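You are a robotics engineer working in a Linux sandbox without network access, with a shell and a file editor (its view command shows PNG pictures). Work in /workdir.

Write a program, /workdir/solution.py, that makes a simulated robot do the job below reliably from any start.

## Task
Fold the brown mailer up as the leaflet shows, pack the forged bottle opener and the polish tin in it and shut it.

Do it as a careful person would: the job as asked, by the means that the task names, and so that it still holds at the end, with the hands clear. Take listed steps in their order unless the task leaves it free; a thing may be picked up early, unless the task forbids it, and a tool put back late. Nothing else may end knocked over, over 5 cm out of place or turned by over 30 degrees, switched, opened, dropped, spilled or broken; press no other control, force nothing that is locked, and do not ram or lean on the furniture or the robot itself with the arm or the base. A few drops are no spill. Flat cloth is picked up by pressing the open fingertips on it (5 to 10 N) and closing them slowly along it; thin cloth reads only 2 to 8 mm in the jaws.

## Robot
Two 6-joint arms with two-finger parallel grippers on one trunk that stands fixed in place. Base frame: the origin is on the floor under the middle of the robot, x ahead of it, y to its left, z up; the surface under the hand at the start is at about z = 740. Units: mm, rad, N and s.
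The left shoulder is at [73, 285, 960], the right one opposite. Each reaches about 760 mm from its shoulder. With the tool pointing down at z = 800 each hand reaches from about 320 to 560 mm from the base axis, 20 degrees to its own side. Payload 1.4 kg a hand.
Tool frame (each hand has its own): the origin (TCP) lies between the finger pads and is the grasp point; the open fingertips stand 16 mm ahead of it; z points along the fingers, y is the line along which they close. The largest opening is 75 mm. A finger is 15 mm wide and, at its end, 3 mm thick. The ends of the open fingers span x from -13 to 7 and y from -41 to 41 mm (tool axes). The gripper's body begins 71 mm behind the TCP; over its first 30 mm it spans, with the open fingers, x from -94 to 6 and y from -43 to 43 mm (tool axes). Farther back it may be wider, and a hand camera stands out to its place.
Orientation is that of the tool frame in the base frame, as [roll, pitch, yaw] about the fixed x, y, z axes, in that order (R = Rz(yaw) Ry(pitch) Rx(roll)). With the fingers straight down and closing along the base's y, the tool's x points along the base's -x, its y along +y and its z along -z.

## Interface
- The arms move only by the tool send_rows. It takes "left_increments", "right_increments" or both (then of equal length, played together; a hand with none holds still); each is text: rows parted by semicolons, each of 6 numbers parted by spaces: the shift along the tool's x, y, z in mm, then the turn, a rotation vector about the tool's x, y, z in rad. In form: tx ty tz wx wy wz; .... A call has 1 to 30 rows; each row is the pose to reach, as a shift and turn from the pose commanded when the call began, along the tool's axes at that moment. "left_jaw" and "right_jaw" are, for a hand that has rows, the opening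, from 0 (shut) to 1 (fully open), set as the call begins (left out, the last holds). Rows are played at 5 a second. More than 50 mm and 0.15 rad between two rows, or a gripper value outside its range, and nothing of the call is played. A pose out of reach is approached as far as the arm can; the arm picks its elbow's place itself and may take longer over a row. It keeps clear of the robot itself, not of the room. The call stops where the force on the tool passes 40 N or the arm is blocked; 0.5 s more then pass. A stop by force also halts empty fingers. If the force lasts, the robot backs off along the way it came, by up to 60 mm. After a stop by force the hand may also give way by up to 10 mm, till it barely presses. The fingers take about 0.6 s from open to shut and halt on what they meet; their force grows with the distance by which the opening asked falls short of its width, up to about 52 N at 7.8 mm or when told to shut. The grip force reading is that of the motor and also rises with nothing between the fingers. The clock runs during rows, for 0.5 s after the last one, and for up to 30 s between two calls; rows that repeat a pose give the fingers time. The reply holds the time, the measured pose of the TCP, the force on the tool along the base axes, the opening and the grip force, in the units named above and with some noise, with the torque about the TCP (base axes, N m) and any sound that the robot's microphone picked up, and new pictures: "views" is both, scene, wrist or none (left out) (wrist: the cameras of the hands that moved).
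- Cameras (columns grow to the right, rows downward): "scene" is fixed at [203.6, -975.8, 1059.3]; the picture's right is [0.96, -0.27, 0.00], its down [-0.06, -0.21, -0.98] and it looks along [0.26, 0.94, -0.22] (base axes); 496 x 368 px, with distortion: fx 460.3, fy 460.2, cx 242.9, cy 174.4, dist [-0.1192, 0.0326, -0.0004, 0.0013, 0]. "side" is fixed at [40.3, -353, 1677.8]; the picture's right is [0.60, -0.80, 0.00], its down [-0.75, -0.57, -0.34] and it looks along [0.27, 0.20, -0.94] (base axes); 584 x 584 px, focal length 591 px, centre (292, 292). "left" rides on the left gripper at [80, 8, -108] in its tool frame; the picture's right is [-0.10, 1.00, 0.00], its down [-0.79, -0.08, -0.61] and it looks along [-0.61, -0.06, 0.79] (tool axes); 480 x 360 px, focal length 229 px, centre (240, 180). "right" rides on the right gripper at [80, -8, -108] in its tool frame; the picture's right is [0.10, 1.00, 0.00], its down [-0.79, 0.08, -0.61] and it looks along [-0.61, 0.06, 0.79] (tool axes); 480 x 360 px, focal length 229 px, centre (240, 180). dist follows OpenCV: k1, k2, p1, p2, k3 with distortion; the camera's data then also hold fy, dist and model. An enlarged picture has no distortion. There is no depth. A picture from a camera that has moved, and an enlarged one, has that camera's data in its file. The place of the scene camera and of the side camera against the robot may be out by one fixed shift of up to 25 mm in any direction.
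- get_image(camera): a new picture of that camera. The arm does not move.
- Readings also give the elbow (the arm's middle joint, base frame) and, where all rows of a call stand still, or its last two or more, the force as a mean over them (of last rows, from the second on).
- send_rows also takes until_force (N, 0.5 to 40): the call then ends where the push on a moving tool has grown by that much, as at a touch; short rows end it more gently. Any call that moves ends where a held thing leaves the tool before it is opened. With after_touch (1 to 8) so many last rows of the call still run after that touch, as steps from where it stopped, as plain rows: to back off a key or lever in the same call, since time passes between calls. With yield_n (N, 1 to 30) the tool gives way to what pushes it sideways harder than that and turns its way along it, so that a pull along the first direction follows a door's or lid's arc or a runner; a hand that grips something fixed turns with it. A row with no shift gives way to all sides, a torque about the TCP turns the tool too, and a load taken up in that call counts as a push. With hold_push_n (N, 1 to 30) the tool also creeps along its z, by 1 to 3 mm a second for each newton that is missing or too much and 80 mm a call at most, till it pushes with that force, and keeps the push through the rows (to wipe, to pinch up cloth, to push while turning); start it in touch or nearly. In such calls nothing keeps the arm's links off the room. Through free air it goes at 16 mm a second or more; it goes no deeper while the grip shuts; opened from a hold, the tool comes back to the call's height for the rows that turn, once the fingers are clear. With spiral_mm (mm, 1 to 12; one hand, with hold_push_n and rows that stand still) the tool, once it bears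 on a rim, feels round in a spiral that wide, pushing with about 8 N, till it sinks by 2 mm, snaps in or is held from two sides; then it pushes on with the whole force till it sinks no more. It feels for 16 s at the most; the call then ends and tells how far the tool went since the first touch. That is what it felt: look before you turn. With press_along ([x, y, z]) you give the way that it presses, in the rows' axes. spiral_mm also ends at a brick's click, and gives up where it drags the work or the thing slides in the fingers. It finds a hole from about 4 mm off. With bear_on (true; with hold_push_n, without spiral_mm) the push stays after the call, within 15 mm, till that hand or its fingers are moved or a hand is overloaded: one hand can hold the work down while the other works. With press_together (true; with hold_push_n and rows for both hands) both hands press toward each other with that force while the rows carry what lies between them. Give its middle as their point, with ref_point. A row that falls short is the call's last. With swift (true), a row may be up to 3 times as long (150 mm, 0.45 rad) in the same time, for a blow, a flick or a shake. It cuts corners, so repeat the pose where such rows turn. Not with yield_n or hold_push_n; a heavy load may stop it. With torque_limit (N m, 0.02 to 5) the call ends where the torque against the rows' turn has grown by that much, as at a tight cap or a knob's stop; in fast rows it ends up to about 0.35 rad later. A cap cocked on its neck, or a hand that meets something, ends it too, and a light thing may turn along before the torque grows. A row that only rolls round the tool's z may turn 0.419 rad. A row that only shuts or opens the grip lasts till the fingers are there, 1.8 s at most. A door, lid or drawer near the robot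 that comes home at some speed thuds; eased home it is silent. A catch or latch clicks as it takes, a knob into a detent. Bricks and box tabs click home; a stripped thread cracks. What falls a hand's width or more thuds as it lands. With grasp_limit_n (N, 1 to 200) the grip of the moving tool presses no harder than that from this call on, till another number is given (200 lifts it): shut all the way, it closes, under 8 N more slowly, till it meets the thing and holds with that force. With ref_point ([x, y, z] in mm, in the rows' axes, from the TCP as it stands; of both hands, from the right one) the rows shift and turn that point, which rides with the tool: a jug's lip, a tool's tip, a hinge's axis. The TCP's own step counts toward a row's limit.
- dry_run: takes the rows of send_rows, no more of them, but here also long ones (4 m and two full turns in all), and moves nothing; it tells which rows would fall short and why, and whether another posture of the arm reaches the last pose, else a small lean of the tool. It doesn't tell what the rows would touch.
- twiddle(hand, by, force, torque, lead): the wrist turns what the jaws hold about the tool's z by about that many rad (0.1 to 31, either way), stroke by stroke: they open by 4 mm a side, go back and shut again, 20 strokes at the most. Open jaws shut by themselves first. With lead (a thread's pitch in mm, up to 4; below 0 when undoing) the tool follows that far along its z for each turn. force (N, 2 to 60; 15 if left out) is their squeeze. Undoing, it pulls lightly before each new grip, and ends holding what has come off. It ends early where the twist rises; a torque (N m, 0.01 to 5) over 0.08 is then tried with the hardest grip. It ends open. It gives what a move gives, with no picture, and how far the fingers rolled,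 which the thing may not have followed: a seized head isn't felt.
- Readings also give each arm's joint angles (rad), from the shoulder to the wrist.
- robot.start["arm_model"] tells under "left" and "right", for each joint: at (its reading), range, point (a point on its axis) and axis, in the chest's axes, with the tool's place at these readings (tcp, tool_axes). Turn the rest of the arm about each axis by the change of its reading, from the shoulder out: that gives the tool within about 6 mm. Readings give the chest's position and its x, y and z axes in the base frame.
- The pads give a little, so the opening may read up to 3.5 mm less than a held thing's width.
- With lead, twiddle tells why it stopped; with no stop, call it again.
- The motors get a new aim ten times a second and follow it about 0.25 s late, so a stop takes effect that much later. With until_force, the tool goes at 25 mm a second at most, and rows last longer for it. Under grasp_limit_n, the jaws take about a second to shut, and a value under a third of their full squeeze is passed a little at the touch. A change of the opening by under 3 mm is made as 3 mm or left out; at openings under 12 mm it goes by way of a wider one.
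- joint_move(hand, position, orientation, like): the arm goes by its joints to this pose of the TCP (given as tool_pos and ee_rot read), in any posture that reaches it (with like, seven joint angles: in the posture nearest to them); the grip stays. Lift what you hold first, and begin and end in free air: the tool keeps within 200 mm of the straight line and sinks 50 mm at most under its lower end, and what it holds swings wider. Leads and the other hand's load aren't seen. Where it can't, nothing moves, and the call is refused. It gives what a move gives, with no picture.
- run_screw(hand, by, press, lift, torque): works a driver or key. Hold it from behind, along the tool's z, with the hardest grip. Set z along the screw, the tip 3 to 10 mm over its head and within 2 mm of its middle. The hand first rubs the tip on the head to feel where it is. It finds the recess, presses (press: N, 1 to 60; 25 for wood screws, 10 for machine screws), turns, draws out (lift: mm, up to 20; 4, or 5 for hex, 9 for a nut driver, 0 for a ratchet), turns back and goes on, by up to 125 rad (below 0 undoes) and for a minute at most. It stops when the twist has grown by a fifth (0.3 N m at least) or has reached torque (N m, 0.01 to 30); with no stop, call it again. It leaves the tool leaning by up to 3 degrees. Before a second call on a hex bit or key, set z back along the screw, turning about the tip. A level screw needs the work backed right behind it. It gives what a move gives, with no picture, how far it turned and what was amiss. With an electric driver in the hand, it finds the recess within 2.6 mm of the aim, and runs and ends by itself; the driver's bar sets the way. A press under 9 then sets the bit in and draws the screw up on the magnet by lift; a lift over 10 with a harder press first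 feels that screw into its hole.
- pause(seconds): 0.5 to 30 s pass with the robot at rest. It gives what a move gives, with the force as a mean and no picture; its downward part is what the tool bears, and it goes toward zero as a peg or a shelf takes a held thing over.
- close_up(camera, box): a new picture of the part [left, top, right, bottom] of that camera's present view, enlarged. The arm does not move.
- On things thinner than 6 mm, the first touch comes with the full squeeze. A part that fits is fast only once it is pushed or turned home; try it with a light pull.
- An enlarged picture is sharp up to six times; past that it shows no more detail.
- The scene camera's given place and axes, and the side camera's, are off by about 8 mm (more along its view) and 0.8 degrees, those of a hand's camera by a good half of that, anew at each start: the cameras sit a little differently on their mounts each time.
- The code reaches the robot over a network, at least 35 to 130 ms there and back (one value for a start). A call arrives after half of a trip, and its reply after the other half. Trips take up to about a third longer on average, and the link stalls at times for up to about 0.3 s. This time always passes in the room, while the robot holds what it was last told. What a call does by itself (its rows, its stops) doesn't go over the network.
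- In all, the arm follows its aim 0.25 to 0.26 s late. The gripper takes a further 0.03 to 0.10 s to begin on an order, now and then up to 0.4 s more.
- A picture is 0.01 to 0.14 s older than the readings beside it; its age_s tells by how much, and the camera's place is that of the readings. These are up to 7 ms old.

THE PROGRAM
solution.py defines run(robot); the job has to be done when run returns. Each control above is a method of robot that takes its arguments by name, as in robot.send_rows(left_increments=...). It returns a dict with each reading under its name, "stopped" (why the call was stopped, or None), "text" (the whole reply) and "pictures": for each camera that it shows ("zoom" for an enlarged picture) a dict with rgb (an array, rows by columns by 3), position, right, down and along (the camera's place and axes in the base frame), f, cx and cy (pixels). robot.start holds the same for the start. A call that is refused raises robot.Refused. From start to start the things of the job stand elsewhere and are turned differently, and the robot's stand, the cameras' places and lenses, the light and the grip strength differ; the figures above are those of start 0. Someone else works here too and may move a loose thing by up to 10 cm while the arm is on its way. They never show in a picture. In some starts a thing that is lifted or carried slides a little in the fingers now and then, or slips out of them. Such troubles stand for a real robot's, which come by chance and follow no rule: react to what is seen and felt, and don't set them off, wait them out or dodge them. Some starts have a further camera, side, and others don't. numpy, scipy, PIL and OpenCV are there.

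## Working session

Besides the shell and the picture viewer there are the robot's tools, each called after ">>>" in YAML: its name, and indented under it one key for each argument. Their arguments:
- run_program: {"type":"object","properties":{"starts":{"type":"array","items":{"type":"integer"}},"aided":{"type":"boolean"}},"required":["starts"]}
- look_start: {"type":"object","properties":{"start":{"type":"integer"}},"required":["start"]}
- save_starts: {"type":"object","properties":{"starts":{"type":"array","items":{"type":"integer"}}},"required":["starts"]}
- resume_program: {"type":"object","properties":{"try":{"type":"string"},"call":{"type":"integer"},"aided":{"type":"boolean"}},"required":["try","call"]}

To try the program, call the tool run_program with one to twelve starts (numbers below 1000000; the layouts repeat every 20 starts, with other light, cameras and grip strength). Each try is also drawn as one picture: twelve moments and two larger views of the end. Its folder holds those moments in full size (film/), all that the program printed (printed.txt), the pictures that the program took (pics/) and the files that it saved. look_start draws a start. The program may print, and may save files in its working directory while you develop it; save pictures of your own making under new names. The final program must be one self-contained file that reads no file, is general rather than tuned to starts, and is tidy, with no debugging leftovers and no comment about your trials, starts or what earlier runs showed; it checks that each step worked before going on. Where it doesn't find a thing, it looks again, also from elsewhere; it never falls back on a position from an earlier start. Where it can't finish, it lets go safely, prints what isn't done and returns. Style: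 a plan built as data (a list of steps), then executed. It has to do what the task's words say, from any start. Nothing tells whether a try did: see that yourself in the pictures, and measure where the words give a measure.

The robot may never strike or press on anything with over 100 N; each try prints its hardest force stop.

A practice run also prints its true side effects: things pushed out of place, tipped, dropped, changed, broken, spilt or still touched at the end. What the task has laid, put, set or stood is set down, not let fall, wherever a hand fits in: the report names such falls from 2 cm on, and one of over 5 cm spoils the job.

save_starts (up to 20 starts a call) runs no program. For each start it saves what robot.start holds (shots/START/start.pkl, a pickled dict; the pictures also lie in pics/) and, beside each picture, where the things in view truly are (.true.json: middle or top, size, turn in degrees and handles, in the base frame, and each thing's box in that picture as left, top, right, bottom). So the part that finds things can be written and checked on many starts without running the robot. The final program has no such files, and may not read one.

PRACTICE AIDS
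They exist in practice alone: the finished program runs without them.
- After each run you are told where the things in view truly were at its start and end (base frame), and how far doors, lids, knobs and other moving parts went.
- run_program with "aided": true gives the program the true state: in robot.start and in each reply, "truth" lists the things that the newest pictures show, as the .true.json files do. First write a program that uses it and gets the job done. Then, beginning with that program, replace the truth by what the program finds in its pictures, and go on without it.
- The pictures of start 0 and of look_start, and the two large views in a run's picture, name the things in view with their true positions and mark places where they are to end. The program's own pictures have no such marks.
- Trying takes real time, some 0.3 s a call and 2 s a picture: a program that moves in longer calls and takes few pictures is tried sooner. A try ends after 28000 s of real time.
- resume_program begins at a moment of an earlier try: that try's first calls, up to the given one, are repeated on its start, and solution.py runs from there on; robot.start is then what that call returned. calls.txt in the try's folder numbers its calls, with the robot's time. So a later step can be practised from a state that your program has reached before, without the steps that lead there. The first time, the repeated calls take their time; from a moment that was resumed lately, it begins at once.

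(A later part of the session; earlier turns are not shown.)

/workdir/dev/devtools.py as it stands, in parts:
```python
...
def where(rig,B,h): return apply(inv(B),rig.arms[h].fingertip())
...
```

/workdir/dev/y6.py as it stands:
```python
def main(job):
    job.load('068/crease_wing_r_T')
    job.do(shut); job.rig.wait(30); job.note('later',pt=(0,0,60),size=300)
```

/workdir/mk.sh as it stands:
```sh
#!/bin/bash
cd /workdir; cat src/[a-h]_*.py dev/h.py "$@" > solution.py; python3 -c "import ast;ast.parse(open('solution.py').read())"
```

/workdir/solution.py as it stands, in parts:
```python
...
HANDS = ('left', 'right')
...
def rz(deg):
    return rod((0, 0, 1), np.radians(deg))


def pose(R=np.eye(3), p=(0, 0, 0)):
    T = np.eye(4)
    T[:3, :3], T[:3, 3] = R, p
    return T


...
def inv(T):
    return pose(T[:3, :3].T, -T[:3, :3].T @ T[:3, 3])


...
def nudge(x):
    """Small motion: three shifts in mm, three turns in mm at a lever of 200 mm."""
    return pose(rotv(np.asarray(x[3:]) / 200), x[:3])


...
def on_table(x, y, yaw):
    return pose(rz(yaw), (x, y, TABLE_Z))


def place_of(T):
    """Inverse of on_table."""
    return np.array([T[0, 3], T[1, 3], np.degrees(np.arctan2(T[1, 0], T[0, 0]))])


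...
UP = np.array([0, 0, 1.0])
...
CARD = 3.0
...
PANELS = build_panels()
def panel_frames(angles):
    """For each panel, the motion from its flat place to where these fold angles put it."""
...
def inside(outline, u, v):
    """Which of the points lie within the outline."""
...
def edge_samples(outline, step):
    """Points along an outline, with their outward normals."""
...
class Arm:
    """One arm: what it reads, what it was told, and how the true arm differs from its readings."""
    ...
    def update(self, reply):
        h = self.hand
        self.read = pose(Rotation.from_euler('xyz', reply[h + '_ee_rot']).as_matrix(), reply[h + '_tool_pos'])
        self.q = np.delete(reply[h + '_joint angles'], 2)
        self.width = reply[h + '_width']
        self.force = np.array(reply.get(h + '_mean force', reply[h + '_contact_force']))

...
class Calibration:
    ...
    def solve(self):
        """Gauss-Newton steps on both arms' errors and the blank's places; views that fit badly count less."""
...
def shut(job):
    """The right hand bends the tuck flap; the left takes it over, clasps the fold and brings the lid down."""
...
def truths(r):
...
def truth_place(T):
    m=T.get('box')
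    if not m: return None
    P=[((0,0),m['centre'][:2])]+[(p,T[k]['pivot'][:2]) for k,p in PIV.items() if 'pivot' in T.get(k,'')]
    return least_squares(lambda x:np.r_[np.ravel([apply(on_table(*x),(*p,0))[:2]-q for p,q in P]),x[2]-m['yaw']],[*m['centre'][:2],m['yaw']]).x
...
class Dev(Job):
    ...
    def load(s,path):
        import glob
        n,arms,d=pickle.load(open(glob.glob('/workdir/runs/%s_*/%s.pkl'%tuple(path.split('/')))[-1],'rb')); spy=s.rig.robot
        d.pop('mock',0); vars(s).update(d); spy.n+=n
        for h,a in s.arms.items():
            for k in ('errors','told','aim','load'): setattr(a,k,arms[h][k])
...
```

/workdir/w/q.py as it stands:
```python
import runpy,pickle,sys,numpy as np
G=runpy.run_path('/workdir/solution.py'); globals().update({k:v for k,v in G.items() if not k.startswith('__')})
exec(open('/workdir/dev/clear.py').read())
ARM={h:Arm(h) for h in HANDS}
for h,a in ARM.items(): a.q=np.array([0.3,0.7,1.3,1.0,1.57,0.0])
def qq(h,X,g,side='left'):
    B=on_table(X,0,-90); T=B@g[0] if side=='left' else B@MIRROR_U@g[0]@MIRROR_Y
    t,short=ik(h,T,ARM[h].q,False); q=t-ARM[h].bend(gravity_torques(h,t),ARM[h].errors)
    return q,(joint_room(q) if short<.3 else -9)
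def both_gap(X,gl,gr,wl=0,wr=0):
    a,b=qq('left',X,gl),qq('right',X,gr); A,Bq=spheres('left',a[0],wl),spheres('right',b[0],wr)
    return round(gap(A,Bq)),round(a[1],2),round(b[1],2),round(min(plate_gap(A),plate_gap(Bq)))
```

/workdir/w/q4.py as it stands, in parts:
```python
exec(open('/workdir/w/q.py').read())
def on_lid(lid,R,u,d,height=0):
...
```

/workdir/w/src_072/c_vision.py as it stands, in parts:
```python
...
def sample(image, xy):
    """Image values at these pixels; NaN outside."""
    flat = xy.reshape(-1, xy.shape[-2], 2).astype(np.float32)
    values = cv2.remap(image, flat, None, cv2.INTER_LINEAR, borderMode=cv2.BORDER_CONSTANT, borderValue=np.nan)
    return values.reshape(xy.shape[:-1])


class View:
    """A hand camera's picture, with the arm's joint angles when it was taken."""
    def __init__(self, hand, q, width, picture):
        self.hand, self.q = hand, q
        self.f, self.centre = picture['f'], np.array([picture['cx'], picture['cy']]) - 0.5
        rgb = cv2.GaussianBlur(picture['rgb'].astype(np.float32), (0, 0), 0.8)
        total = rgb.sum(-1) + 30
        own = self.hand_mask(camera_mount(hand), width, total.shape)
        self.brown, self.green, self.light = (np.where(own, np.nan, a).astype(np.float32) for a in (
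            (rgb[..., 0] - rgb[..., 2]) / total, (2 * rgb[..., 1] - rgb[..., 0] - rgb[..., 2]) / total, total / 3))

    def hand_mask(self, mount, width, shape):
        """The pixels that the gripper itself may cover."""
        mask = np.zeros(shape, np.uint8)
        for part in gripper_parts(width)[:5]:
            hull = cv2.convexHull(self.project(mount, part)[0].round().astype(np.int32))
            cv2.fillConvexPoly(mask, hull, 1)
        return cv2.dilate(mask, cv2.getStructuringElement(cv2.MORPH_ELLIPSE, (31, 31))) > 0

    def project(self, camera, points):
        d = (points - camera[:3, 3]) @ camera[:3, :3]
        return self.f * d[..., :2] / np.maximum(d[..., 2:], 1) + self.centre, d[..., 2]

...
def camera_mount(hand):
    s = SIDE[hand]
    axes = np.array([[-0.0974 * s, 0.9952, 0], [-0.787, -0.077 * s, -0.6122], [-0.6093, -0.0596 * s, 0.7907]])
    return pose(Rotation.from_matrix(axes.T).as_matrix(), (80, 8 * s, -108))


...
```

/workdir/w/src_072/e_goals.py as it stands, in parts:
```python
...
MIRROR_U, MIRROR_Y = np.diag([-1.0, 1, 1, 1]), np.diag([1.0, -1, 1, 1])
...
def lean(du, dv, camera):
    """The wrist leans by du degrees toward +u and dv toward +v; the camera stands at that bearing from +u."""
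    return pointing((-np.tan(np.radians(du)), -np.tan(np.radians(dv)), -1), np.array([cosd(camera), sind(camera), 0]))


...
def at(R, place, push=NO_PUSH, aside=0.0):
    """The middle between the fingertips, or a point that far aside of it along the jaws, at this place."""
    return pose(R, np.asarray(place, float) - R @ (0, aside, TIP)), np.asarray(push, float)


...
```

View /workdir/w/o.png

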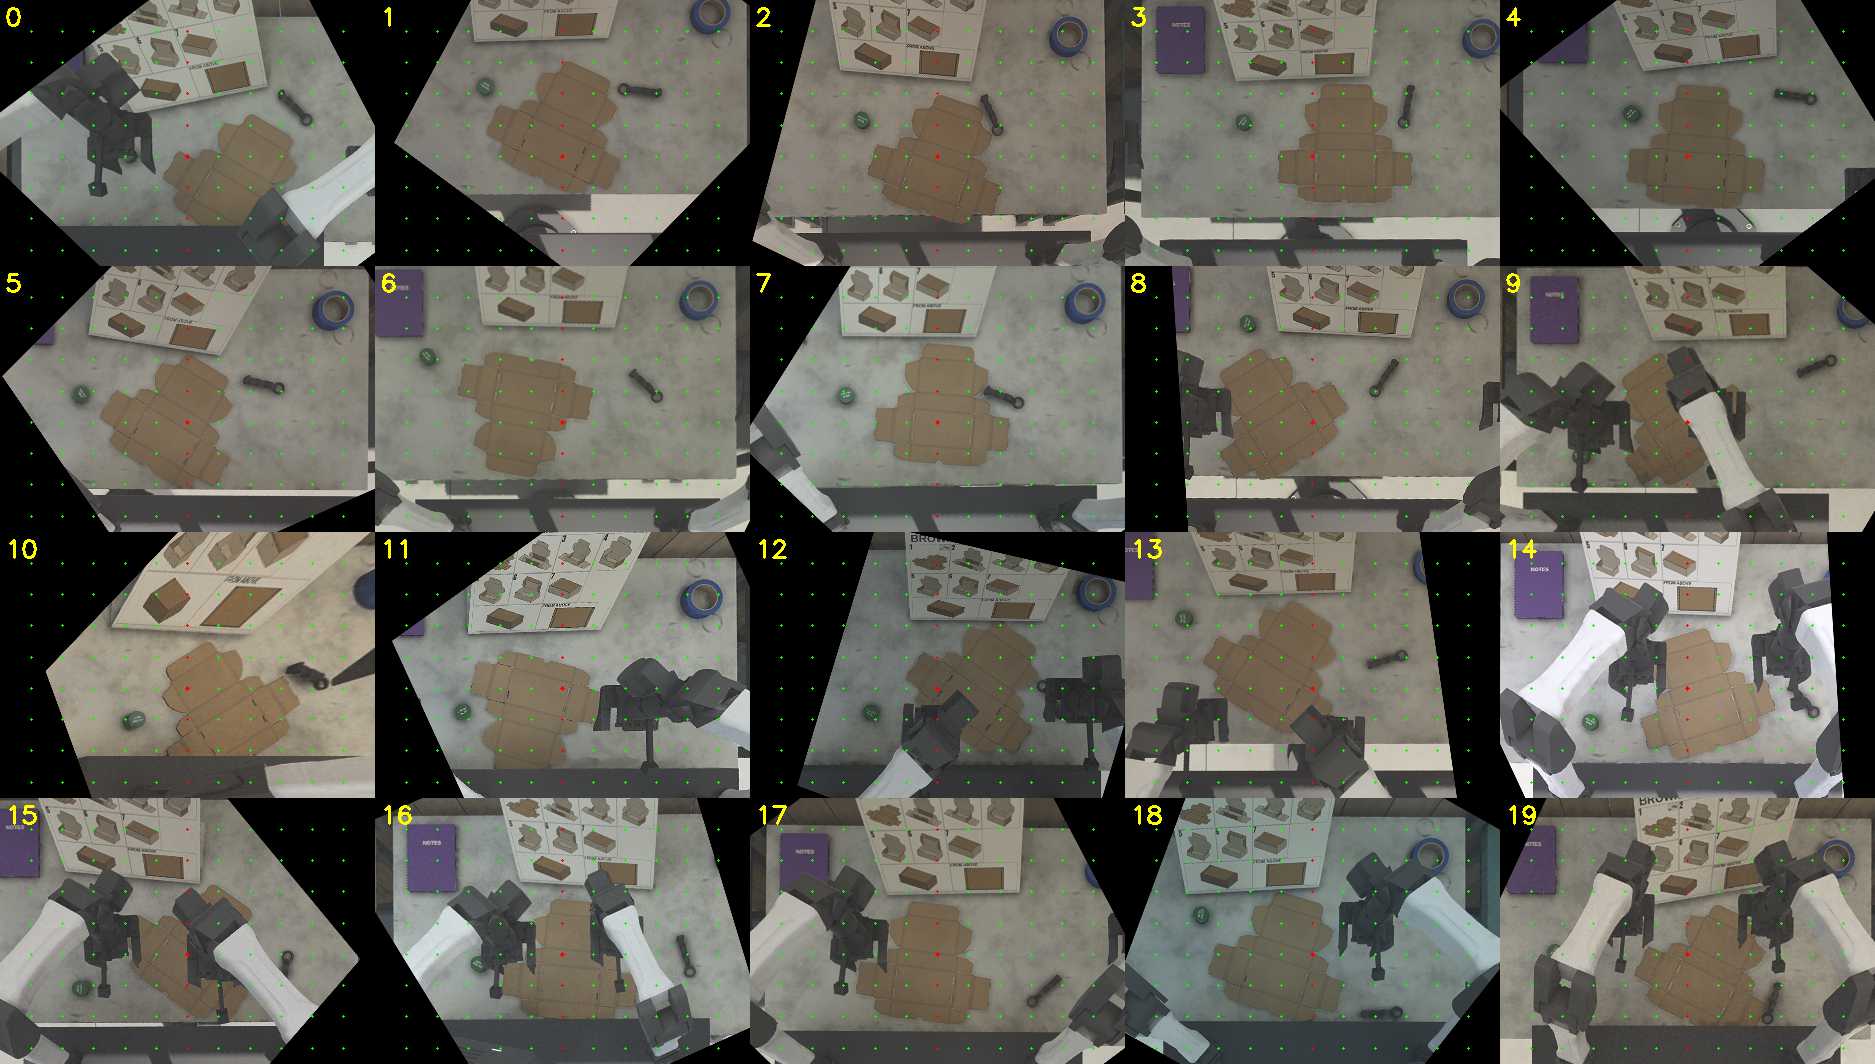

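```bash
cd /workdir && cat > src/c_wtrack.py <<'E'
# ---------------------------------------------------------------- following the mailer

HINGES = list(PANELS)[1:]
MAP_U, MAP_V = np.meshgrid(np.arange(-215.0, 216), np.arange(-115.0, 271), indexing='ij')
PANEL_MAP = np.max([inside(panel[3], MAP_U, MAP_V) * (k + 1) for k, panel in enumerate(PANELS.values())], axis=0) - 1
EDGES = np.array([(k, *point, CARD / 2, *normal, 0) for k, panel in enumerate(PANELS.values())
                  for point, normal in zip(*edge_samples(panel[3], 6))])
EDGE_PANEL = EDGES[:, 0].astype(int)


def stacked_frames(angles):
    return np.array(list(panel_frames(angles).values()))


def carried(frames, points):
    return np.einsum('nij,nj->ni', frames[:, :3, :3], points) + frames[:, :3, 3]


def first_hit(frames, eye, points):
    """How far along the ray from the eye to each point the nearest card lies: 1 at the point, inf for none."""
    eyes = np.einsum('kji,kj->ki', frames[:, :3, :3], eye - frames[:, :3, 3])[:, None]
    rays = (points - eye) @ frames[:, :3, :3]
    t = (CARD / 2 - eyes[..., 2]) / (rays[..., 2] + 1e-9)
    u, v = (np.clip(eyes[..., i] + t * rays[..., i] - grid[0, 0] + 0.5, 0, grid.shape[i] - 1).astype(int)
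            for i, grid in enumerate((MAP_U, MAP_V)))
    return np.where((PANEL_MAP[u, v] == np.arange(len(frames))[:, None]) & (t > 0), t, np.inf).min(0)


class Contours:
    """The edges that a camera should see of the mailer: against the room (outer) or against other card."""

    def __init__(self, view, camera, frames):
        own, eye = frames[EDGE_PANEL], camera[:3, 3]
        points, normals, faces = carried(own, EDGES[:, 1:4]), np.einsum('nij,nj->ni', own[:, :3, :3], EDGES[:, 4:]), own[:, :3, 2]
        along, far = np.cross(faces, normals), np.linalg.norm(points - eye, axis=1)
        out = np.cross(along, points - eye)
        out *= (np.sign((out * normals).sum(1)) / (np.linalg.norm(out, axis=1) + 1e-9))[:, None]
        lift = CARD / 2 * np.sign((out * faces).sum(1))[:, None]
        edge = points + lift * faces
        beyond = (first_hit(frames, eye, edge + out * (far / 110)[:, None]) - 1) * far
        before = (first_hit(frames, eye, points - normals) - 1) * far
        xy, depth = view.project(camera, edge)
        across = view.project(camera, edge + along)[0] - xy
        length = np.linalg.norm(across, axis=1) + 1e-9
        across = across[:, ::-1] * (1, -1) / length[:, None]
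        across *= np.sign(((view.project(camera, edge + out)[0] - xy) * across).sum(1))[:, None]
        keep = (beyond > 8) & (before > -2) & (depth > 30) & np.isfinite(sample(view.brown, xy[None]))[0]
        self.view, self.panel, self.flat = view, EDGE_PANEL[keep], (EDGES[:, 1:4] + lift * UP)[keep]
        self.points, self.xy, self.across = edge[keep], xy[keep], across[keep]
        self.outer, self.weight = np.isinf(beyond[keep]), np.minimum(1.5 * length[keep], 1)

    def contrast(self, offsets):
        """How much each edge shows, 1 being plainly, when it is shifted outward by these numbers of pixels."""
        if not len(self.xy):
            return np.zeros((0, len(offsets)))
        inner, outer = (self.xy[:, None] + (offsets + s)[None, :, None] * self.across[:, None] for s in (-1.5, 1.5))
        brown, light = (sample(image, inner) - sample(image, outer) for image in (self.view.brown, self.view.shade))
        return np.nan_to_num(np.where(self.outer[:, None], brown / 0.06, np.abs(light) / 0.14))

    def score(self):
        return self.weight @ (np.clip(self.contrast(np.array([-1.0, 0, 1])).max(1), -0.5, 1) - 0.5)

    def match(self, reach):
        """For each edge, how far out it shows best, and whether it shows at all."""
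        offsets = np.arange(-reach - 1.5, reach + 1.51, 0.5)
        contrast = self.contrast(offsets)
        best = 3 + (np.minimum(contrast, 1 + 0.2 * contrast) * (1 - 0.3 * np.abs(offsets) / reach))[:, 3:-3].argmax(1)
        near = np.take_along_axis(contrast, best[:, None] + np.arange(-3, 4), 1)
        weights = np.maximum(near - 0.6 * near[:, 3:4], 0)
        found = (near[:, 3] > 0.55) & (near[:, 3] >= near[:, 2:5].max(1))
        return offsets[best] + weights @ np.arange(-1.5, 1.6, 0.5) / (weights.sum(1) + 1e-9), found


class Sighting:
    """The mailer's place and fold angles, fitted to some views from a first guess."""

    def __init__(self, views, cameras, box, angles):
        self.views, self.cameras, self.box, self.angles = views, cameras, box, dict(angles)
        self.expected = dict(angles)
        self.share, self.shown = 0.0, {}

    def contours(self, angles=None):
        frames = stacked_frames(angles or self.angles)
        return [Contours(view, inv(self.box) @ camera, frames) for view, camera in zip(self.views, self.cameras)]

    def search_place(self, far, turn):
        """Tries places within that far and turn of the guess."""
        step = far / 12
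        x, y = (a.ravel() for a in np.meshgrid(*[np.linspace(-far, far, 25)] * 2))
        shifts, yaws = np.c_[x, y, 0 * x][:, None], np.linspace(-turn, turn, 13)
        scores = np.zeros((len(yaws), len(x))) - 0.01 * np.hypot(x, y) - 0.03 * np.abs(yaws)[:, None]
        for c, camera in zip(self.contours(), self.cameras):
            points, across = c.points[c.outer][::2], 0.5 * max(step, 4) * c.across[c.outer][::2]
            for i, yaw in enumerate(yaws if len(points) else ()):
                xy = np.clip(c.view.project(inv(self.box) @ camera, points @ rz(yaw).T + shifts)[0], -99, 9999)
                drop = np.nan_to_num(sample(c.view.brown, xy - across) - sample(c.view.brown, xy + across))
                scores[i] += np.clip(drop / 0.08, -1, 1).sum(1)
        i, k = np.unravel_index(scores.argmax(), scores.shape)
        self.box = self.box @ pose(rz(yaws[i]), shifts[k, 0])

    def search_hinge(self, name):
        def score(deg):
            contours = self.contours({**self.angles, name: deg})
            return sum(c.score() for c in contours) - 0.03 * abs(deg - self.expected[name])
        most = 136 if name.endswith(('ear', 'wing', 'tuck')) else 101
        self.angles[name] = max([self.angles[name], *np.arange(-4.0, most, 4)], key=score)

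    def refine(self, loose=(), reaches=(5, 4, 3, 2, 2)):
        """Gauss-Newton steps on the place, the angles and small corrections of the cameras."""
        spread = np.r_[50, 50, 50, [15 if name in loose else 2 for name in HINGES], [1.5, 1.5, 1.5, 1, 1, 1] * len(self.views)]
        n, x, cameras = 3 + len(HINGES), np.zeros(len(spread)), self.cameras
        box, first = self.box, np.array([self.angles[name] for name in HINGES])

        def state(x):
            return (box @ nudge([x[0], x[1], 0, 0, 0, x[2]]), dict(zip(HINGES, first + x[3:n])),
                    [camera @ nudge(y) for camera, y in zip(cameras, x[n:].reshape(-1, 6))])

        def shifts(x, contours):
            box, angles, cameras = state(x)
            frames = box @ stacked_frames(angles)
            return np.concatenate([((c.view.project(camera, carried(frames[c.panel], c.flat))[0] - c.xy) * c.across).sum(1)
                                   for c, camera in zip(contours, cameras)])

        for reach in reaches:
            contours = self.contours()
            offset, found = (np.concatenate(a) for a in zip(*(c.match(reach) for c in contours)))
            outer, weight = (np.concatenate([getattr(c, key) for c in contours]) for key in ('outer', 'weight'))
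            J = np.array([shifts(x + 0.1 * e, contours) / 0.1 for e in np.eye(len(x))]).T
            step = np.zeros(len(x))
            for _ in range(5):
                trust = found * weight * np.where(outer, 1, 0.5) / (1 + ((offset - J @ step) / (reach / 3)) ** 2)
                step = np.linalg.solve(J.T * trust @ J + np.diag(spread ** -2.0), J.T @ (trust * offset) - x / spread ** 2)
            x += step
            self.box, self.angles, self.cameras = state(x)
        self.cameras = cameras
        good, panel = found & (np.abs(offset - J @ step) < 1.2), np.concatenate([c.panel for c in contours])
        self.share = (weight * good)[outer].sum() / (weight[outer].sum() + 10)
        self.shown = {name: ((weight * good)[panel == k].sum(), weight[panel == k].sum()) for k, name in enumerate(PANELS)}

    def fit(self, loose):
        for far, turn in ((24, 9), (120, 30)):
            self.search_place(far, turn)
            if far > 50:
                self.search_place(24, 9)
            for _ in range(2):
                self.refine(loose, (6, 4, 3))
                for name in loose:
                    self.search_hinge(name)
            self.refine(loose)
            if self.share > 0.6:
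                break
        return self
E
python3 - <<'E'
s=open('/workdir/src/c_vision.py').read()
s=s.replace("""        self.brown, self.green, self.light = (np.where(own, np.nan, a).astype(np.float32) for a in (
            (rgb[..., 0] - rgb[..., 2]) / total, (2 * rgb[..., 1] - rgb[..., 0] - rgb[..., 2]) / total, total / 3))""","""        self.brown, self.green, self.shade = (np.where(own, np.nan, a).astype(np.float32) for a in (
            (rgb[..., 0] - rgb[..., 2]) / total, (2 * rgb[..., 1] - rgb[..., 0] - rgb[..., 2]) / total, np.log(total)))""")
open('/workdir/src/c_vision.py','w').write(s)
E
cat > w/t1.py <<'E'
import runpy,pickle,sys,glob,time,numpy as np,cv2
G=runpy.run_path('/workdir/solution.py'); globals().update({k:v for k,v in G.items() if not k.startswith('__')})
n,arms,d=pickle.load(open(glob.glob('/workdir/runs/072*/shut.pkl')[0],'rb'))
A={h:Arm(h) for h in HANDS}
for h in HANDS: A[h].errors=arms[h]['errors']
LOOSE={'drag_blank':[],'lift_side_flap':['%s rim','%s inner'],'crease_rim':['%s rim','%s inner'],'lift_back_ear':['%s back ear'],'crease_back_ear':['%s back ear'],'raise_back':['back'],'crease_front':['front','back'],'crease_front_ear':['%s front ear'],'roll_first_side':['back','left outer','left rim','left inner'],'roll_second_side':['right outer','right rim','right inner'],'pack':[],'crease_wing':['%s wing','tuck'],'shut':['lid','tuck'],'crease_tuck':['lid','tuck']}
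def draw(S):
    ims=[]
    for c,p in zip(S.contours(),S.pics):
        im=cv2.resize(p[:260,80:420,::-1],None,fx=2,fy=2,interpolation=cv2.INTER_CUBIC); o,f=c.match(2)
        for xy,a,b in zip(c.xy,c.outer,f): cv2.circle(im,tuple(((xy-(80,0))*2+.5).round().astype(int)),1,((0,255,0) if a else (255,255,0)) if b else (0,0,255),-1)
        ims.append(im)
    return np.hstack(ims)
rng=np.random.default_rng(0); ang={k:0. for k in PANELS}; ims=[]
for run in ('056','057','058','062','065','066','069','072'):
    L=pickle.load(open(glob.glob('/workdir/runs/%s*'%run)[0]+'/log.pkl','rb'))
    for i,(nm,k,r,tag) in enumerate(L):
        if i==0 or not tag.endswith(' look') or 'left' not in (r.get('pictures') or {}): continue
        T=truths(r); p=truth_place(T)
        if run=='057' and 'crease_rim l' in tag: ang={k:0. for k in PANELS}; ang.update({'left rim':26,'left inner':11})
        if 'roll_first' in tag and run=='062': continue
        ang.update({k:t['now'] for k,t in T.items() if 'now' in t})
        B=d['off']@on_table(*p); w=tag.split(); side={'l':'left','r':'right'}.get(w[1],'')
        loose=[x%side if '%' in x else x for x in LOOSE[w[0]]]
        V=[]
        for h in HANDS: A[h].update(r); V.append(View(h,A[h].q,A[h].width,r['pictures'][h]))
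        guess={**ang,**{k:ang[k]+rng.uniform(-25,25)*(k.split()[-1] not in('rim','inner','outer')) for k in loose}}
        far=float(sys.argv[1]) if len(sys.argv)>1 else 12
        t=time.time(); S=Sighting(V,[A[h].camera() for h in HANDS],B@pose(rz(rng.uniform(-1,1)*far/4),(*rng.uniform(-far,far,2),0)),guess).fit(loose); S.pics=[r['pictures'][h]['rgb'] for h in HANDS]
        print(run,tag[:-5],'%.1fs %.2f'%(time.time()-t,S.share),place_of(S.box)-place_of(B),*['%s %.0f/%.0f(%.0f/%.0f)'%(k[-8:],S.angles[k],ang[k],*S.shown[k]) for k in HINGES if k in loose or abs(S.angles[k]-ang[k])>4])
        ims.append(draw(S))
pickle.dump(ims,open('/tmp/ims.pkl','wb'))
E
./mk.sh dev/y6.py && python3 w/t1.py
```

```text
056 drag_blank 0.5s 0.57 [ 0.3 -0.7 -0.3] front -6/-0(22/33)
056 lift_side_flap l 1.1s 0.58 [ 0.8 -0.7 -0.2] front -5/-0(29/34) left rim 7/1(0/2) ft inner 13/23(16/33)
056 crease_rim l 1.1s 0.56 [ 0.5 -0.5 -0.3] front -5/-0(22/31) left rim 3/1(0/2) ft inner 26/32(16/32)
056 lift_back_ear l 0.8s 0.52 [ 0.5 -0.4 -0.5] front -5/-0(20/34) back ear 20/21(14/22)
056 crease_back_ear l 0.9s 0.55 [-0.1 -0.1 -0.3] front -6/-0(25/34) back ear 97/93(9/30)
056 lift_side_flap r 1.1s 0.51 [ 0.3  1.1 -0.5] front -6/-0(24/33) ight rim 14/1(0/2) ht inner 6/23(15/33)
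056 crease_rim r 0.9s 0.48 [-0.7  0.8 -0.4] front -6/-0(20/32) ight rim 3/1(0/2) ht inner 22/28(15/32)
056 lift_back_ear r 0.8s 0.45 [ 1.  -1.  -0.3] front -5/-0(23/34) back ear 21/22(12/23)
056 crease_back_ear r 0.8s 0.44 [-0.3 -0.3 -0.3] front -6/-0(19/33) back ear 97/93(7/28)
056 raise_back 0.8s 0.31 [-2.7  0.2 -0.4] back 0/0(10/16)
057 crease_rim l 1.1s 0.55 [ 0.1 -0.9 -0.3] front -5/-0(30/35) left rim 19/19(0/2) ft inner 22/24(12/29)
057 lift_side_flap r 1.2s 0.59 [ 0.1  0.5 -0.3] front -5/-0(29/34) ight rim 15/1(0/2) ht inner 6/26(17/31)
057 crease_rim r 1.2s 0.58 [ 0.3  0.3 -0.2] front -5/-0(27/35) ight rim 19/18(0/2) ht inner 24/26(12/27)
057 lift_back_ear l 1.0s 0.57 [-0.6  0.4 -0.3] front -5/-0(27/36) back ear 21/22(15/23)
057 crease_back_ear l 0.9s 0.52 [-0.1 -0.  -0.3] front -6/-0(26/34) back ear 97/91(5/29)
057 lift_back_ear r 0.9s 0.52 [-0.6 -0.1 -0.2] front -5/-0(25/34) back ear 20/21(12/22)
057 crease_back_ear r 0.9s 0.45 [-0.7  0.7 -0.2] front -6/-0(23/34) back ear 95/92(6/28)
057 raise_back 0.8s 0.16 [-16.4  -1.4  -0.3] back 6/0(0/16) ft outer 4/0(1/19)
058 raise_back 0.8s 0.51 [ 0.   0.1 -0.6] back 43/44(7/16)
062 crease_front 1.1s 0.41 [ 0.3 -0.9 -0.5] front 82/83(11/29) back 45/45(7/14)
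062 crease_front_ear l 0.9s 0.42 [-0.2  0.6 -0.4] ront ear 91/95(3/25)
062 crease_front_ear r 0.8s 0.45 [ 0.3  0.6 -0.4] ront ear 95/95(13/23)
065 roll_first_side 1.6s 0.34 [-0.2 -1.9 -0.7] back 91/88(2/6) ft outer 78/90(15/38) left rim 77/82(17/30) ft inner 85/98(9/39)
065 roll_second_side 1.5s 0.29 [-0.  -1.4 -0.3] ht outer 83/90(1/39) ight rim 98/83(1/29) ht inner 39/97(8/33)
066 pack o 0.6s 0.27 [ 0.4  0.1 -0.2]
066 pack t 0.5s 0.31 [-0.4 -0.1  0.3]
066 crease_wing l 1.2s 0.28 [-0.  -1.1  0.1] tuck -0/0(0/4) eft wing 102/102(8/21)
066 crease_wing r T 1.3s 0.26 [-0.1 -0.9 -0.1] tuck 20/48(2/4) ght wing 94/99(4/21)
069 shut 1.1s 0.24 [-0.1 -1.9 -0. ] lid 23/24(13/43) tuck 82/79(17/29) ht outer 94/90(7/31)
072 shut 1.3s 0.33 [-0.4 -1.7 -0.1] lid 83/91(27/76) tuck 94/88(5/16) ft outer 95/90(11/26) ht outer 94/90(6/32)
```

```bash
cd /workdir && cat > w/sh.py <<'E'
import pickle,cv2,sys,numpy as np
ims=pickle.load(open('/tmp/ims.pkl','rb')); cv2.imwrite('/workdir/w/o.png',np.vstack([ims[int(i)] for i in sys.argv[1:]]))
E
python3 w/sh.py 16 27
```

```text
(no output)
```

View /workdir/w/o.png

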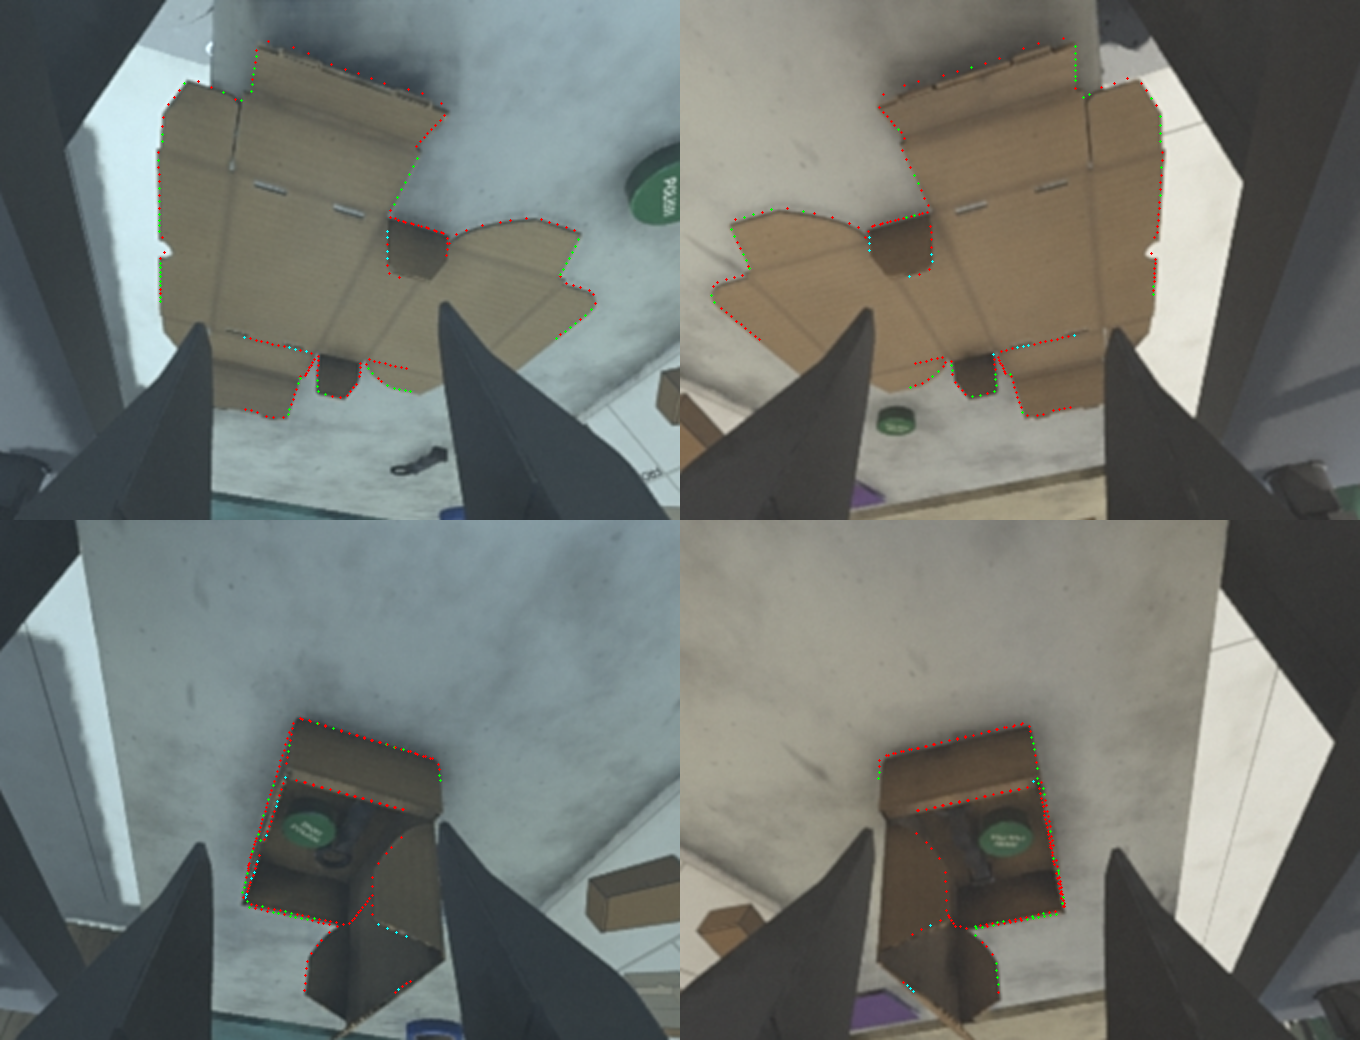

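```bash
cd /workdir && python3 - <<'E'
s=open('src/c_wtrack.py').read()
old=s[s.index("        beyond = (first_hit"):s.index("        xy, depth = view.project(camera, edge)")]
new='''        probe = edge + out * (far / 110)[:, None]
        beyond = (first_hit(frames, eye, probe) - 1) * (np.abs(((probe - eye) * faces).sum(1)) + 1e-9)
        before = (first_hit(frames, eye, points - normals) - 1) * far
'''
s=s.replace(old,new).replace("keep = (beyond > 8)","keep = (beyond > 7)")
old=s[s.index("        inner, outer = (self.xy[:, None]"):s.index("    def score(self)")]
new='''        def sides(image, apart):
            return (sample(image, self.xy[:, None] + (offsets + s)[None, :, None] * self.across[:, None]) for s in (-apart, apart))

        (red_in, red_out), (light_in, light_out) = sides(self.view.red, 1.25), sides(self.view.light, 1.25)
        level = np.nan_to_num(light_in + light_out, nan=400).mean(1, keepdims=True) / 2
        change = np.hypot((red_in - red_out) / 0.06, (light_in - light_out) / 0.18) / level
        browner = np.subtract(*sides(self.view.brown, 3)) / 0.05
        return np.nan_to_num(change * np.where(self.outer[:, None], np.clip(browner, -0.3, 1), 1))

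'''
s=s.replace(old,new)
s=s.replace("""        if not len(self.xy):
            return np.zeros((0, len(offsets)))
""","""        if not len(self.xy):
            return np.zeros((0, len(offsets)))

""")
s=s.replace("found = (near[:, 3] > 0.55) & (near[:, 3] >= near[:, 2:5].max(1))","found = (near[:, 3] > 0.55) & (near[:, 3] >= near[:, ::6].max(1))")
open('src/c_wtrack.py','w').write(s)
s=open('src/c_vision.py').read()
old=s[s.index("        total = rgb.sum(-1) + 30"):s.index("    def hand_mask")]
new='''        r, g, b = np.moveaxis(rgb, -1, 0)
        self.light = np.where(self.hand_mask(camera_mount(hand), width, r.shape), np.nan, r + g + b + 30).astype(np.float32)
        self.brown, self.green = (r - b) / self.light, (2 * g - r - b) / self.light
        self.red = (self.brown - np.nanpercentile(self.brown, 30)) * self.light

'''
s=s.replace(old,new).replace("(31, 31)","(21, 21)")
open('src/c_vision.py','w').write(s)
E
./mk.sh dev/y6.py && python3 w/t1.py && python3 w/sh.py 16 27
```

```text
056 drag_blank 0.2s 0.90 [-0.1  0.1 -0.3]
056 lift_side_flap l 0.5s 0.91 [-0.1 -0.2 -0.2] left rim 3/1(1/2) ft inner 24/23(31/34)
056 crease_rim l 0.6s 0.88 [-0.1  0.1 -0.4] left rim 4/1(0/2) ft inner 25/32(28/32)
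056 lift_back_ear l 0.4s 0.89 [ 0.2  0.3 -0.6] back ear 24/21(22/22)
056 crease_back_ear l 0.4s 0.91 [ 0.   0.4 -0.3] back ear 93/93(30/33)
056 lift_side_flap r 0.5s 0.90 [ 0.2  0.8 -0.4] ight rim 2/1(2/2) ht inner 25/23(31/33)
056 crease_rim r 0.5s 0.89 [-0.7  0.8 -0.4] ight rim 6/1(1/2) ht inner 25/28(28/32)
056 lift_back_ear r 0.5s 0.88 [ 0.4 -0.6 -0.4] back ear 24/22(21/22)
056 crease_back_ear r 0.4s 0.90 [-0.6  0.2 -0.3] back ear 94/93(25/29)
056 raise_back 0.9s 0.51 [-2.2  0.5 -0.5] back 0/0(16/16) ft outer 6/0(8/9) ht outer 5/0(8/9)
057 crease_rim l 0.5s 0.90 [-0.3 -0.3 -0.4] left rim 22/19(1/1) ft inner 18/24(28/30)
057 lift_side_flap r 0.5s 0.92 [-0.5  0.8 -0.3] ight rim 1/1(2/2) ht inner 30/26(31/32)
057 crease_rim r 0.5s 0.88 [ 0.   0.5 -0.2] ight rim 25/18(1/1) ht inner 17/26(24/28)
057 lift_back_ear l 0.4s 0.89 [-0.9  0.6 -0.2] back ear 24/22(22/22)
057 crease_back_ear l 0.4s 0.89 [-0.5  0.1 -0.2] back ear 91/91(28/31)
057 lift_back_ear r 0.4s 0.89 [-0.9 -0.1 -0.2] back ear 24/21(22/22)
057 crease_back_ear r 0.5s 0.90 [-0.6  0.8 -0.1] back ear 92/92(29/32)
057 raise_back 0.9s 0.44 [-16.3  -0.6  -0.3] back 6/0(8/16) left rim 24/19(1/1) ft inner 28/23(4/25)
058 raise_back 0.4s 0.88 [-1.  -0.4 -0.6] back 45/44(16/16)
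062 crease_front 0.5s 0.79 [-0.4 -1.5 -0.4] front 84/83(23/32) back 45/45(14/16)
062 crease_front_ear l 0.4s 0.81 [-0.9  0.6 -0.4] ront ear 92/95(19/23)
062 crease_front_ear r 0.4s 0.82 [-0.6 -0.6 -0.3] ront ear 97/95(14/21)
065 roll_first_side 0.9s 0.71 [-0.9 -0.9 -0.6] back 88/88(7/7) ft outer 80/90(26/28) left rim 91/82(14/32) ft inner 86/98(28/32)
065 roll_second_side 0.6s 0.69 [ 0.4  0.9 -0.1] ft outer 80/90(24/28) ht outer 81/90(26/28) ight rim 98/83(15/30) ht inner 91/97(37/39)
066 pack o 0.2s 0.78 [-0.2  1.2 -0.2]
066 pack t 0.2s 0.81 [-0.3  0.8  0.3]
066 crease_wing l 0.7s 0.81 [-0.4 -0.   0.2] tuck 1/0(0/0) eft wing 105/102(15/24)
066 crease_wing r T 0.7s 0.79 [ 0.1  1.6 -0.2] tuck 50/48(6/8) ght wing 101/99(18/26)
069 shut 0.6s 0.83 [-0.   0.3 -0.3] lid 23/24(42/44) tuck 78/79(31/34)
072 shut 0.6s 0.83 [-0.6 -1.5 -0.4] lid 85/91(46/80) tuck 90/88(28/29)
```

```bash
cd /workdir && python3 - <<'E'
import pickle,cv2,numpy as np
ims=pickle.load(open('/tmp/ims.pkl','rb'))
def c(im): return np.hstack([cv2.resize(im[150:450,a:a+330],None,fx=2,fy=2,interpolation=cv2.INTER_CUBIC) for a in (170,850)])
cv2.imwrite('w/o.png',np.vstack([c(ims[23]),c(ims[29])]))
E
```

```text
(no output)
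```

View /workdir/w/o.png

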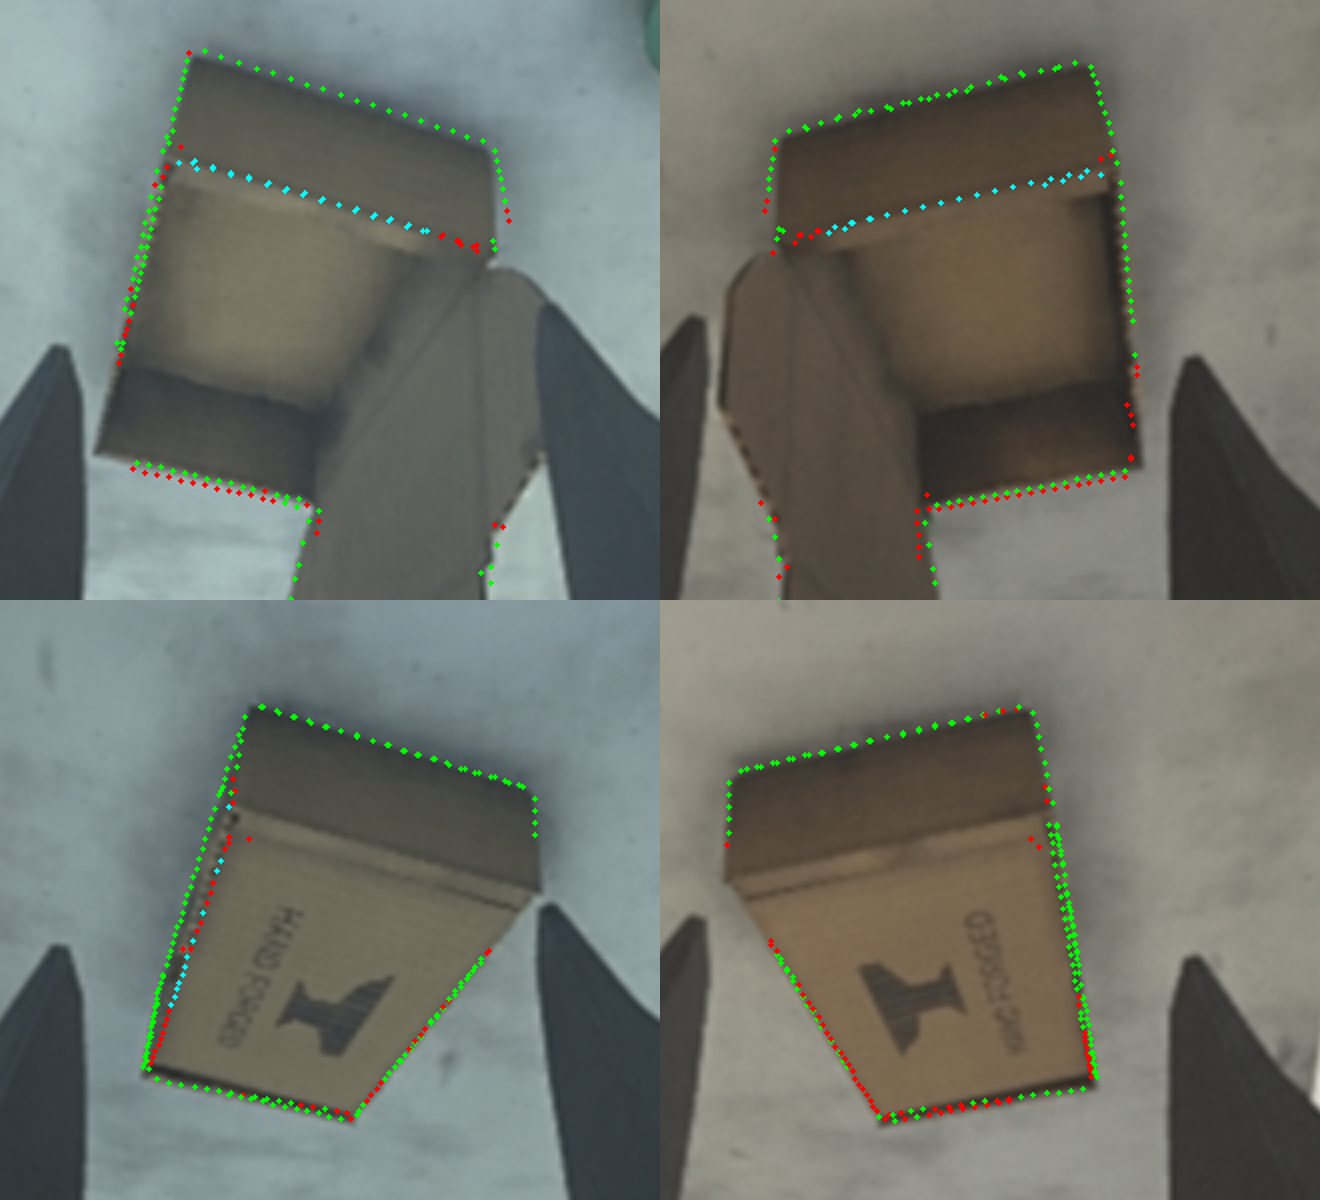

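```bash
cd /workdir && cat > w/q5.py <<'E'
exec(open('/workdir/w/q.py').read())
pic={'f':229,'cx':240,'cy':180,'rgb':np.full((360,480,3),100,'u1')}
V=View('left',None,75,pic)
ears={h+' back ear':92 for h in HANDS}; fl={**{h+' rim':20 for h in HANDS},**{h+' inner':22 for h in HANDS}}
S1={**ears,**fl}; S2={**S1,'back':45,'front':85,**{h+' front ear':95 for h in HANDS}}
S3={**S2,'back':90,'front':90,**{h+' '+k:90 for h in HANDS for k in('outer','rim','inner')}}; S4={**S3,'left wing':92,'right wing':92,'tuck':40}
for tilt,dv,cam,p in ((20,0,200,(-205,-45,190)),(25,0,200,(-220,-30,215)),(30,0,205,(-225,-45,210)),(35,0,205,(-225,-45,210)),(38,10,210,(-225,-70,200)),(42,15,215,(-215,-80,200)),(40,0,190,(-240,0,200)),(20,25,235,(-150,-110,230))):
    g=at(lean(-tilt,-dv,cam),p); C=g[0]@camera_mount('left'); print(tilt,dv,cam,p,[(round(qq('left',X,g)[1],2),both_gap(X,g,(MIRROR_U@g[0]@MIRROR_Y,0),75,75)[3]) for X in (300,420)])
    for S in (S1,S2,S3,S4):
        c=Contours(V,C,stacked_frames(S)); print('    ',*['%s %.0f/%.0f'%(n.replace('left ','L').replace('right ','R'),c.weight[(c.panel==k)&c.outer].sum(),c.weight[(c.panel==k)&~c.outer].sum()) for k,n in enumerate(PANELS) if (S is S1 and n[-3:] in('ner','uck')) or (S is S2 and n[-3:] in('ner','ear','ont','ack','lid')) or (S in(S3,S4) and n[-3:] in('ing','uck','lid'))],end=' |')
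    print()
E
python3 w/q5.py | sed 's/np.float64//g; s/     / /g'
```

```text
20 0 200 (-205, -45, 190) [((0.44), 62), ((0.39), 62)]
 tuck 12/0 Linner 19/0 Rinner 15/0 | front 21/0 back 8/0 lid 1/0 Lfront ear 5/10 Lback ear 7/8 Linner 19/0 Rfront ear 5/7 Rback ear 6/5 Rinner 12/0 | lid 2/0 tuck 0/0 Lwing 0/0 Rwing 7/0 | lid 4/0 tuck 3/0 Lwing 0/15 Rwing 9/2 |
25 0 200 (-220, -30, 215) [((0.32), 62), ((0.27), 62)]
 tuck 14/0 Linner 18/0 Rinner 14/0 | front 20/0 back 7/0 lid 1/0 Lfront ear 5/10 Lback ear 6/14 Linner 18/0 Rfront ear 4/7 Rback ear 5/5 Rinner 11/0 | lid 6/0 tuck 13/0 Lwing 4/0 Rwing 8/0 | lid 28/0 tuck 20/0 Lwing 14/17 Rwing 11/2 |
30 0 205 (-225, -45, 210) [((0.32), 62), ((0.3), 62)]
 tuck 12/0 Linner 17/0 Rinner 14/0 | front 20/0 back 7/0 lid 2/0 Lfront ear 5/11 Lback ear 6/14 Linner 17/0 Rfront ear 5/7 Rback ear 5/5 Rinner 11/0 | lid 6/0 tuck 18/0 Lwing 3/0 Rwing 8/0 | lid 18/0 tuck 17/0 Lwing 14/17 Rwing 11/2 |
35 0 205 (-225, -45, 210) [((0.3), 62), ((0.29), 62)]
 tuck 15/0 Linner 17/0 Rinner 14/0 | front 20/0 back 8/0 lid 2/0 Lfront ear 6/11 Lback ear 7/14 Linner 17/0 Rfront ear 5/7 Rback ear 5/5 Rinner 11/0 | lid 6/0 tuck 18/0 Lwing 4/0 Rwing 8/0 | lid 13/0 tuck 16/0 Lwing 10/18 Rwing 11/2 |
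38 10 210 (-225, -70, 200) [((0.41), 62), ((0.53), 62)]
 tuck 15/0 Linner 19/0 Rinner 14/0 | front 22/10 back 8/0 lid 2/0 Lfront ear 2/16 Lback ear 7/14 Linner 19/0 Rfront ear 0/8 Rback ear 6/5 Rinner 13/0 | lid 5/0 tuck 18/0 Lwing 5/0 Rwing 9/0 | lid 17/0 tuck 17/0 Lwing 15/18 Rwing 11/2 |
42 15 215 (-215, -80, 200) [((0.46), 62), ((0.64), 62)]
 tuck 15/0 Linner 21/0 Rinner 15/0 | front 23/12 back 8/0 lid 2/0 Lfront ear 1/17 Lback ear 8/14 Linner 21/0 Rfront ear 0/9 Rback ear 7/4 Rinner 14/0 | lid 5/0 tuck 19/0 Lwing 6/0 Rwing 9/0 | lid 17/0 tuck 18/0 Lwing 14/16 Rwing 12/1 |
40 0 190 (-240, 0, 200) [((0.29), 62), ((0.24), 62)]
 tuck 22/0 Linner 14/0 Rinner 14/0 | front 19/0 back 9/0 lid 2/0 Lfront ear 7/12 Lback ear 7/17 Linner 14/0 Rfront ear 2/7 Rback ear 5/6 Rinner 9/0 | lid 16/0 tuck 14/0 Lwing 13/0 Rwing 8/0 | lid 24/0 tuck 15/0 Lwing 18/17 Rwing 10/0 |
20 25 235 (-150, -110, 230) [((0.56), 62), ((0.74), 62)]
 tuck 11/0 Linner 17/0 Rinner 15/0 | front 26/25 back 0/0 lid 2/0 Lfront ear 0/9 Lback ear 7/8 Linner 17/0 Rfront ear 0/9 Rback ear 6/3 Rinner 15/0 | lid 3/0 tuck 26/0 Lwing 9/0 Rwing 3/0 | lid 3/0 tuck 20/0 Lwing 14/12 Rwing 1/1 |
```

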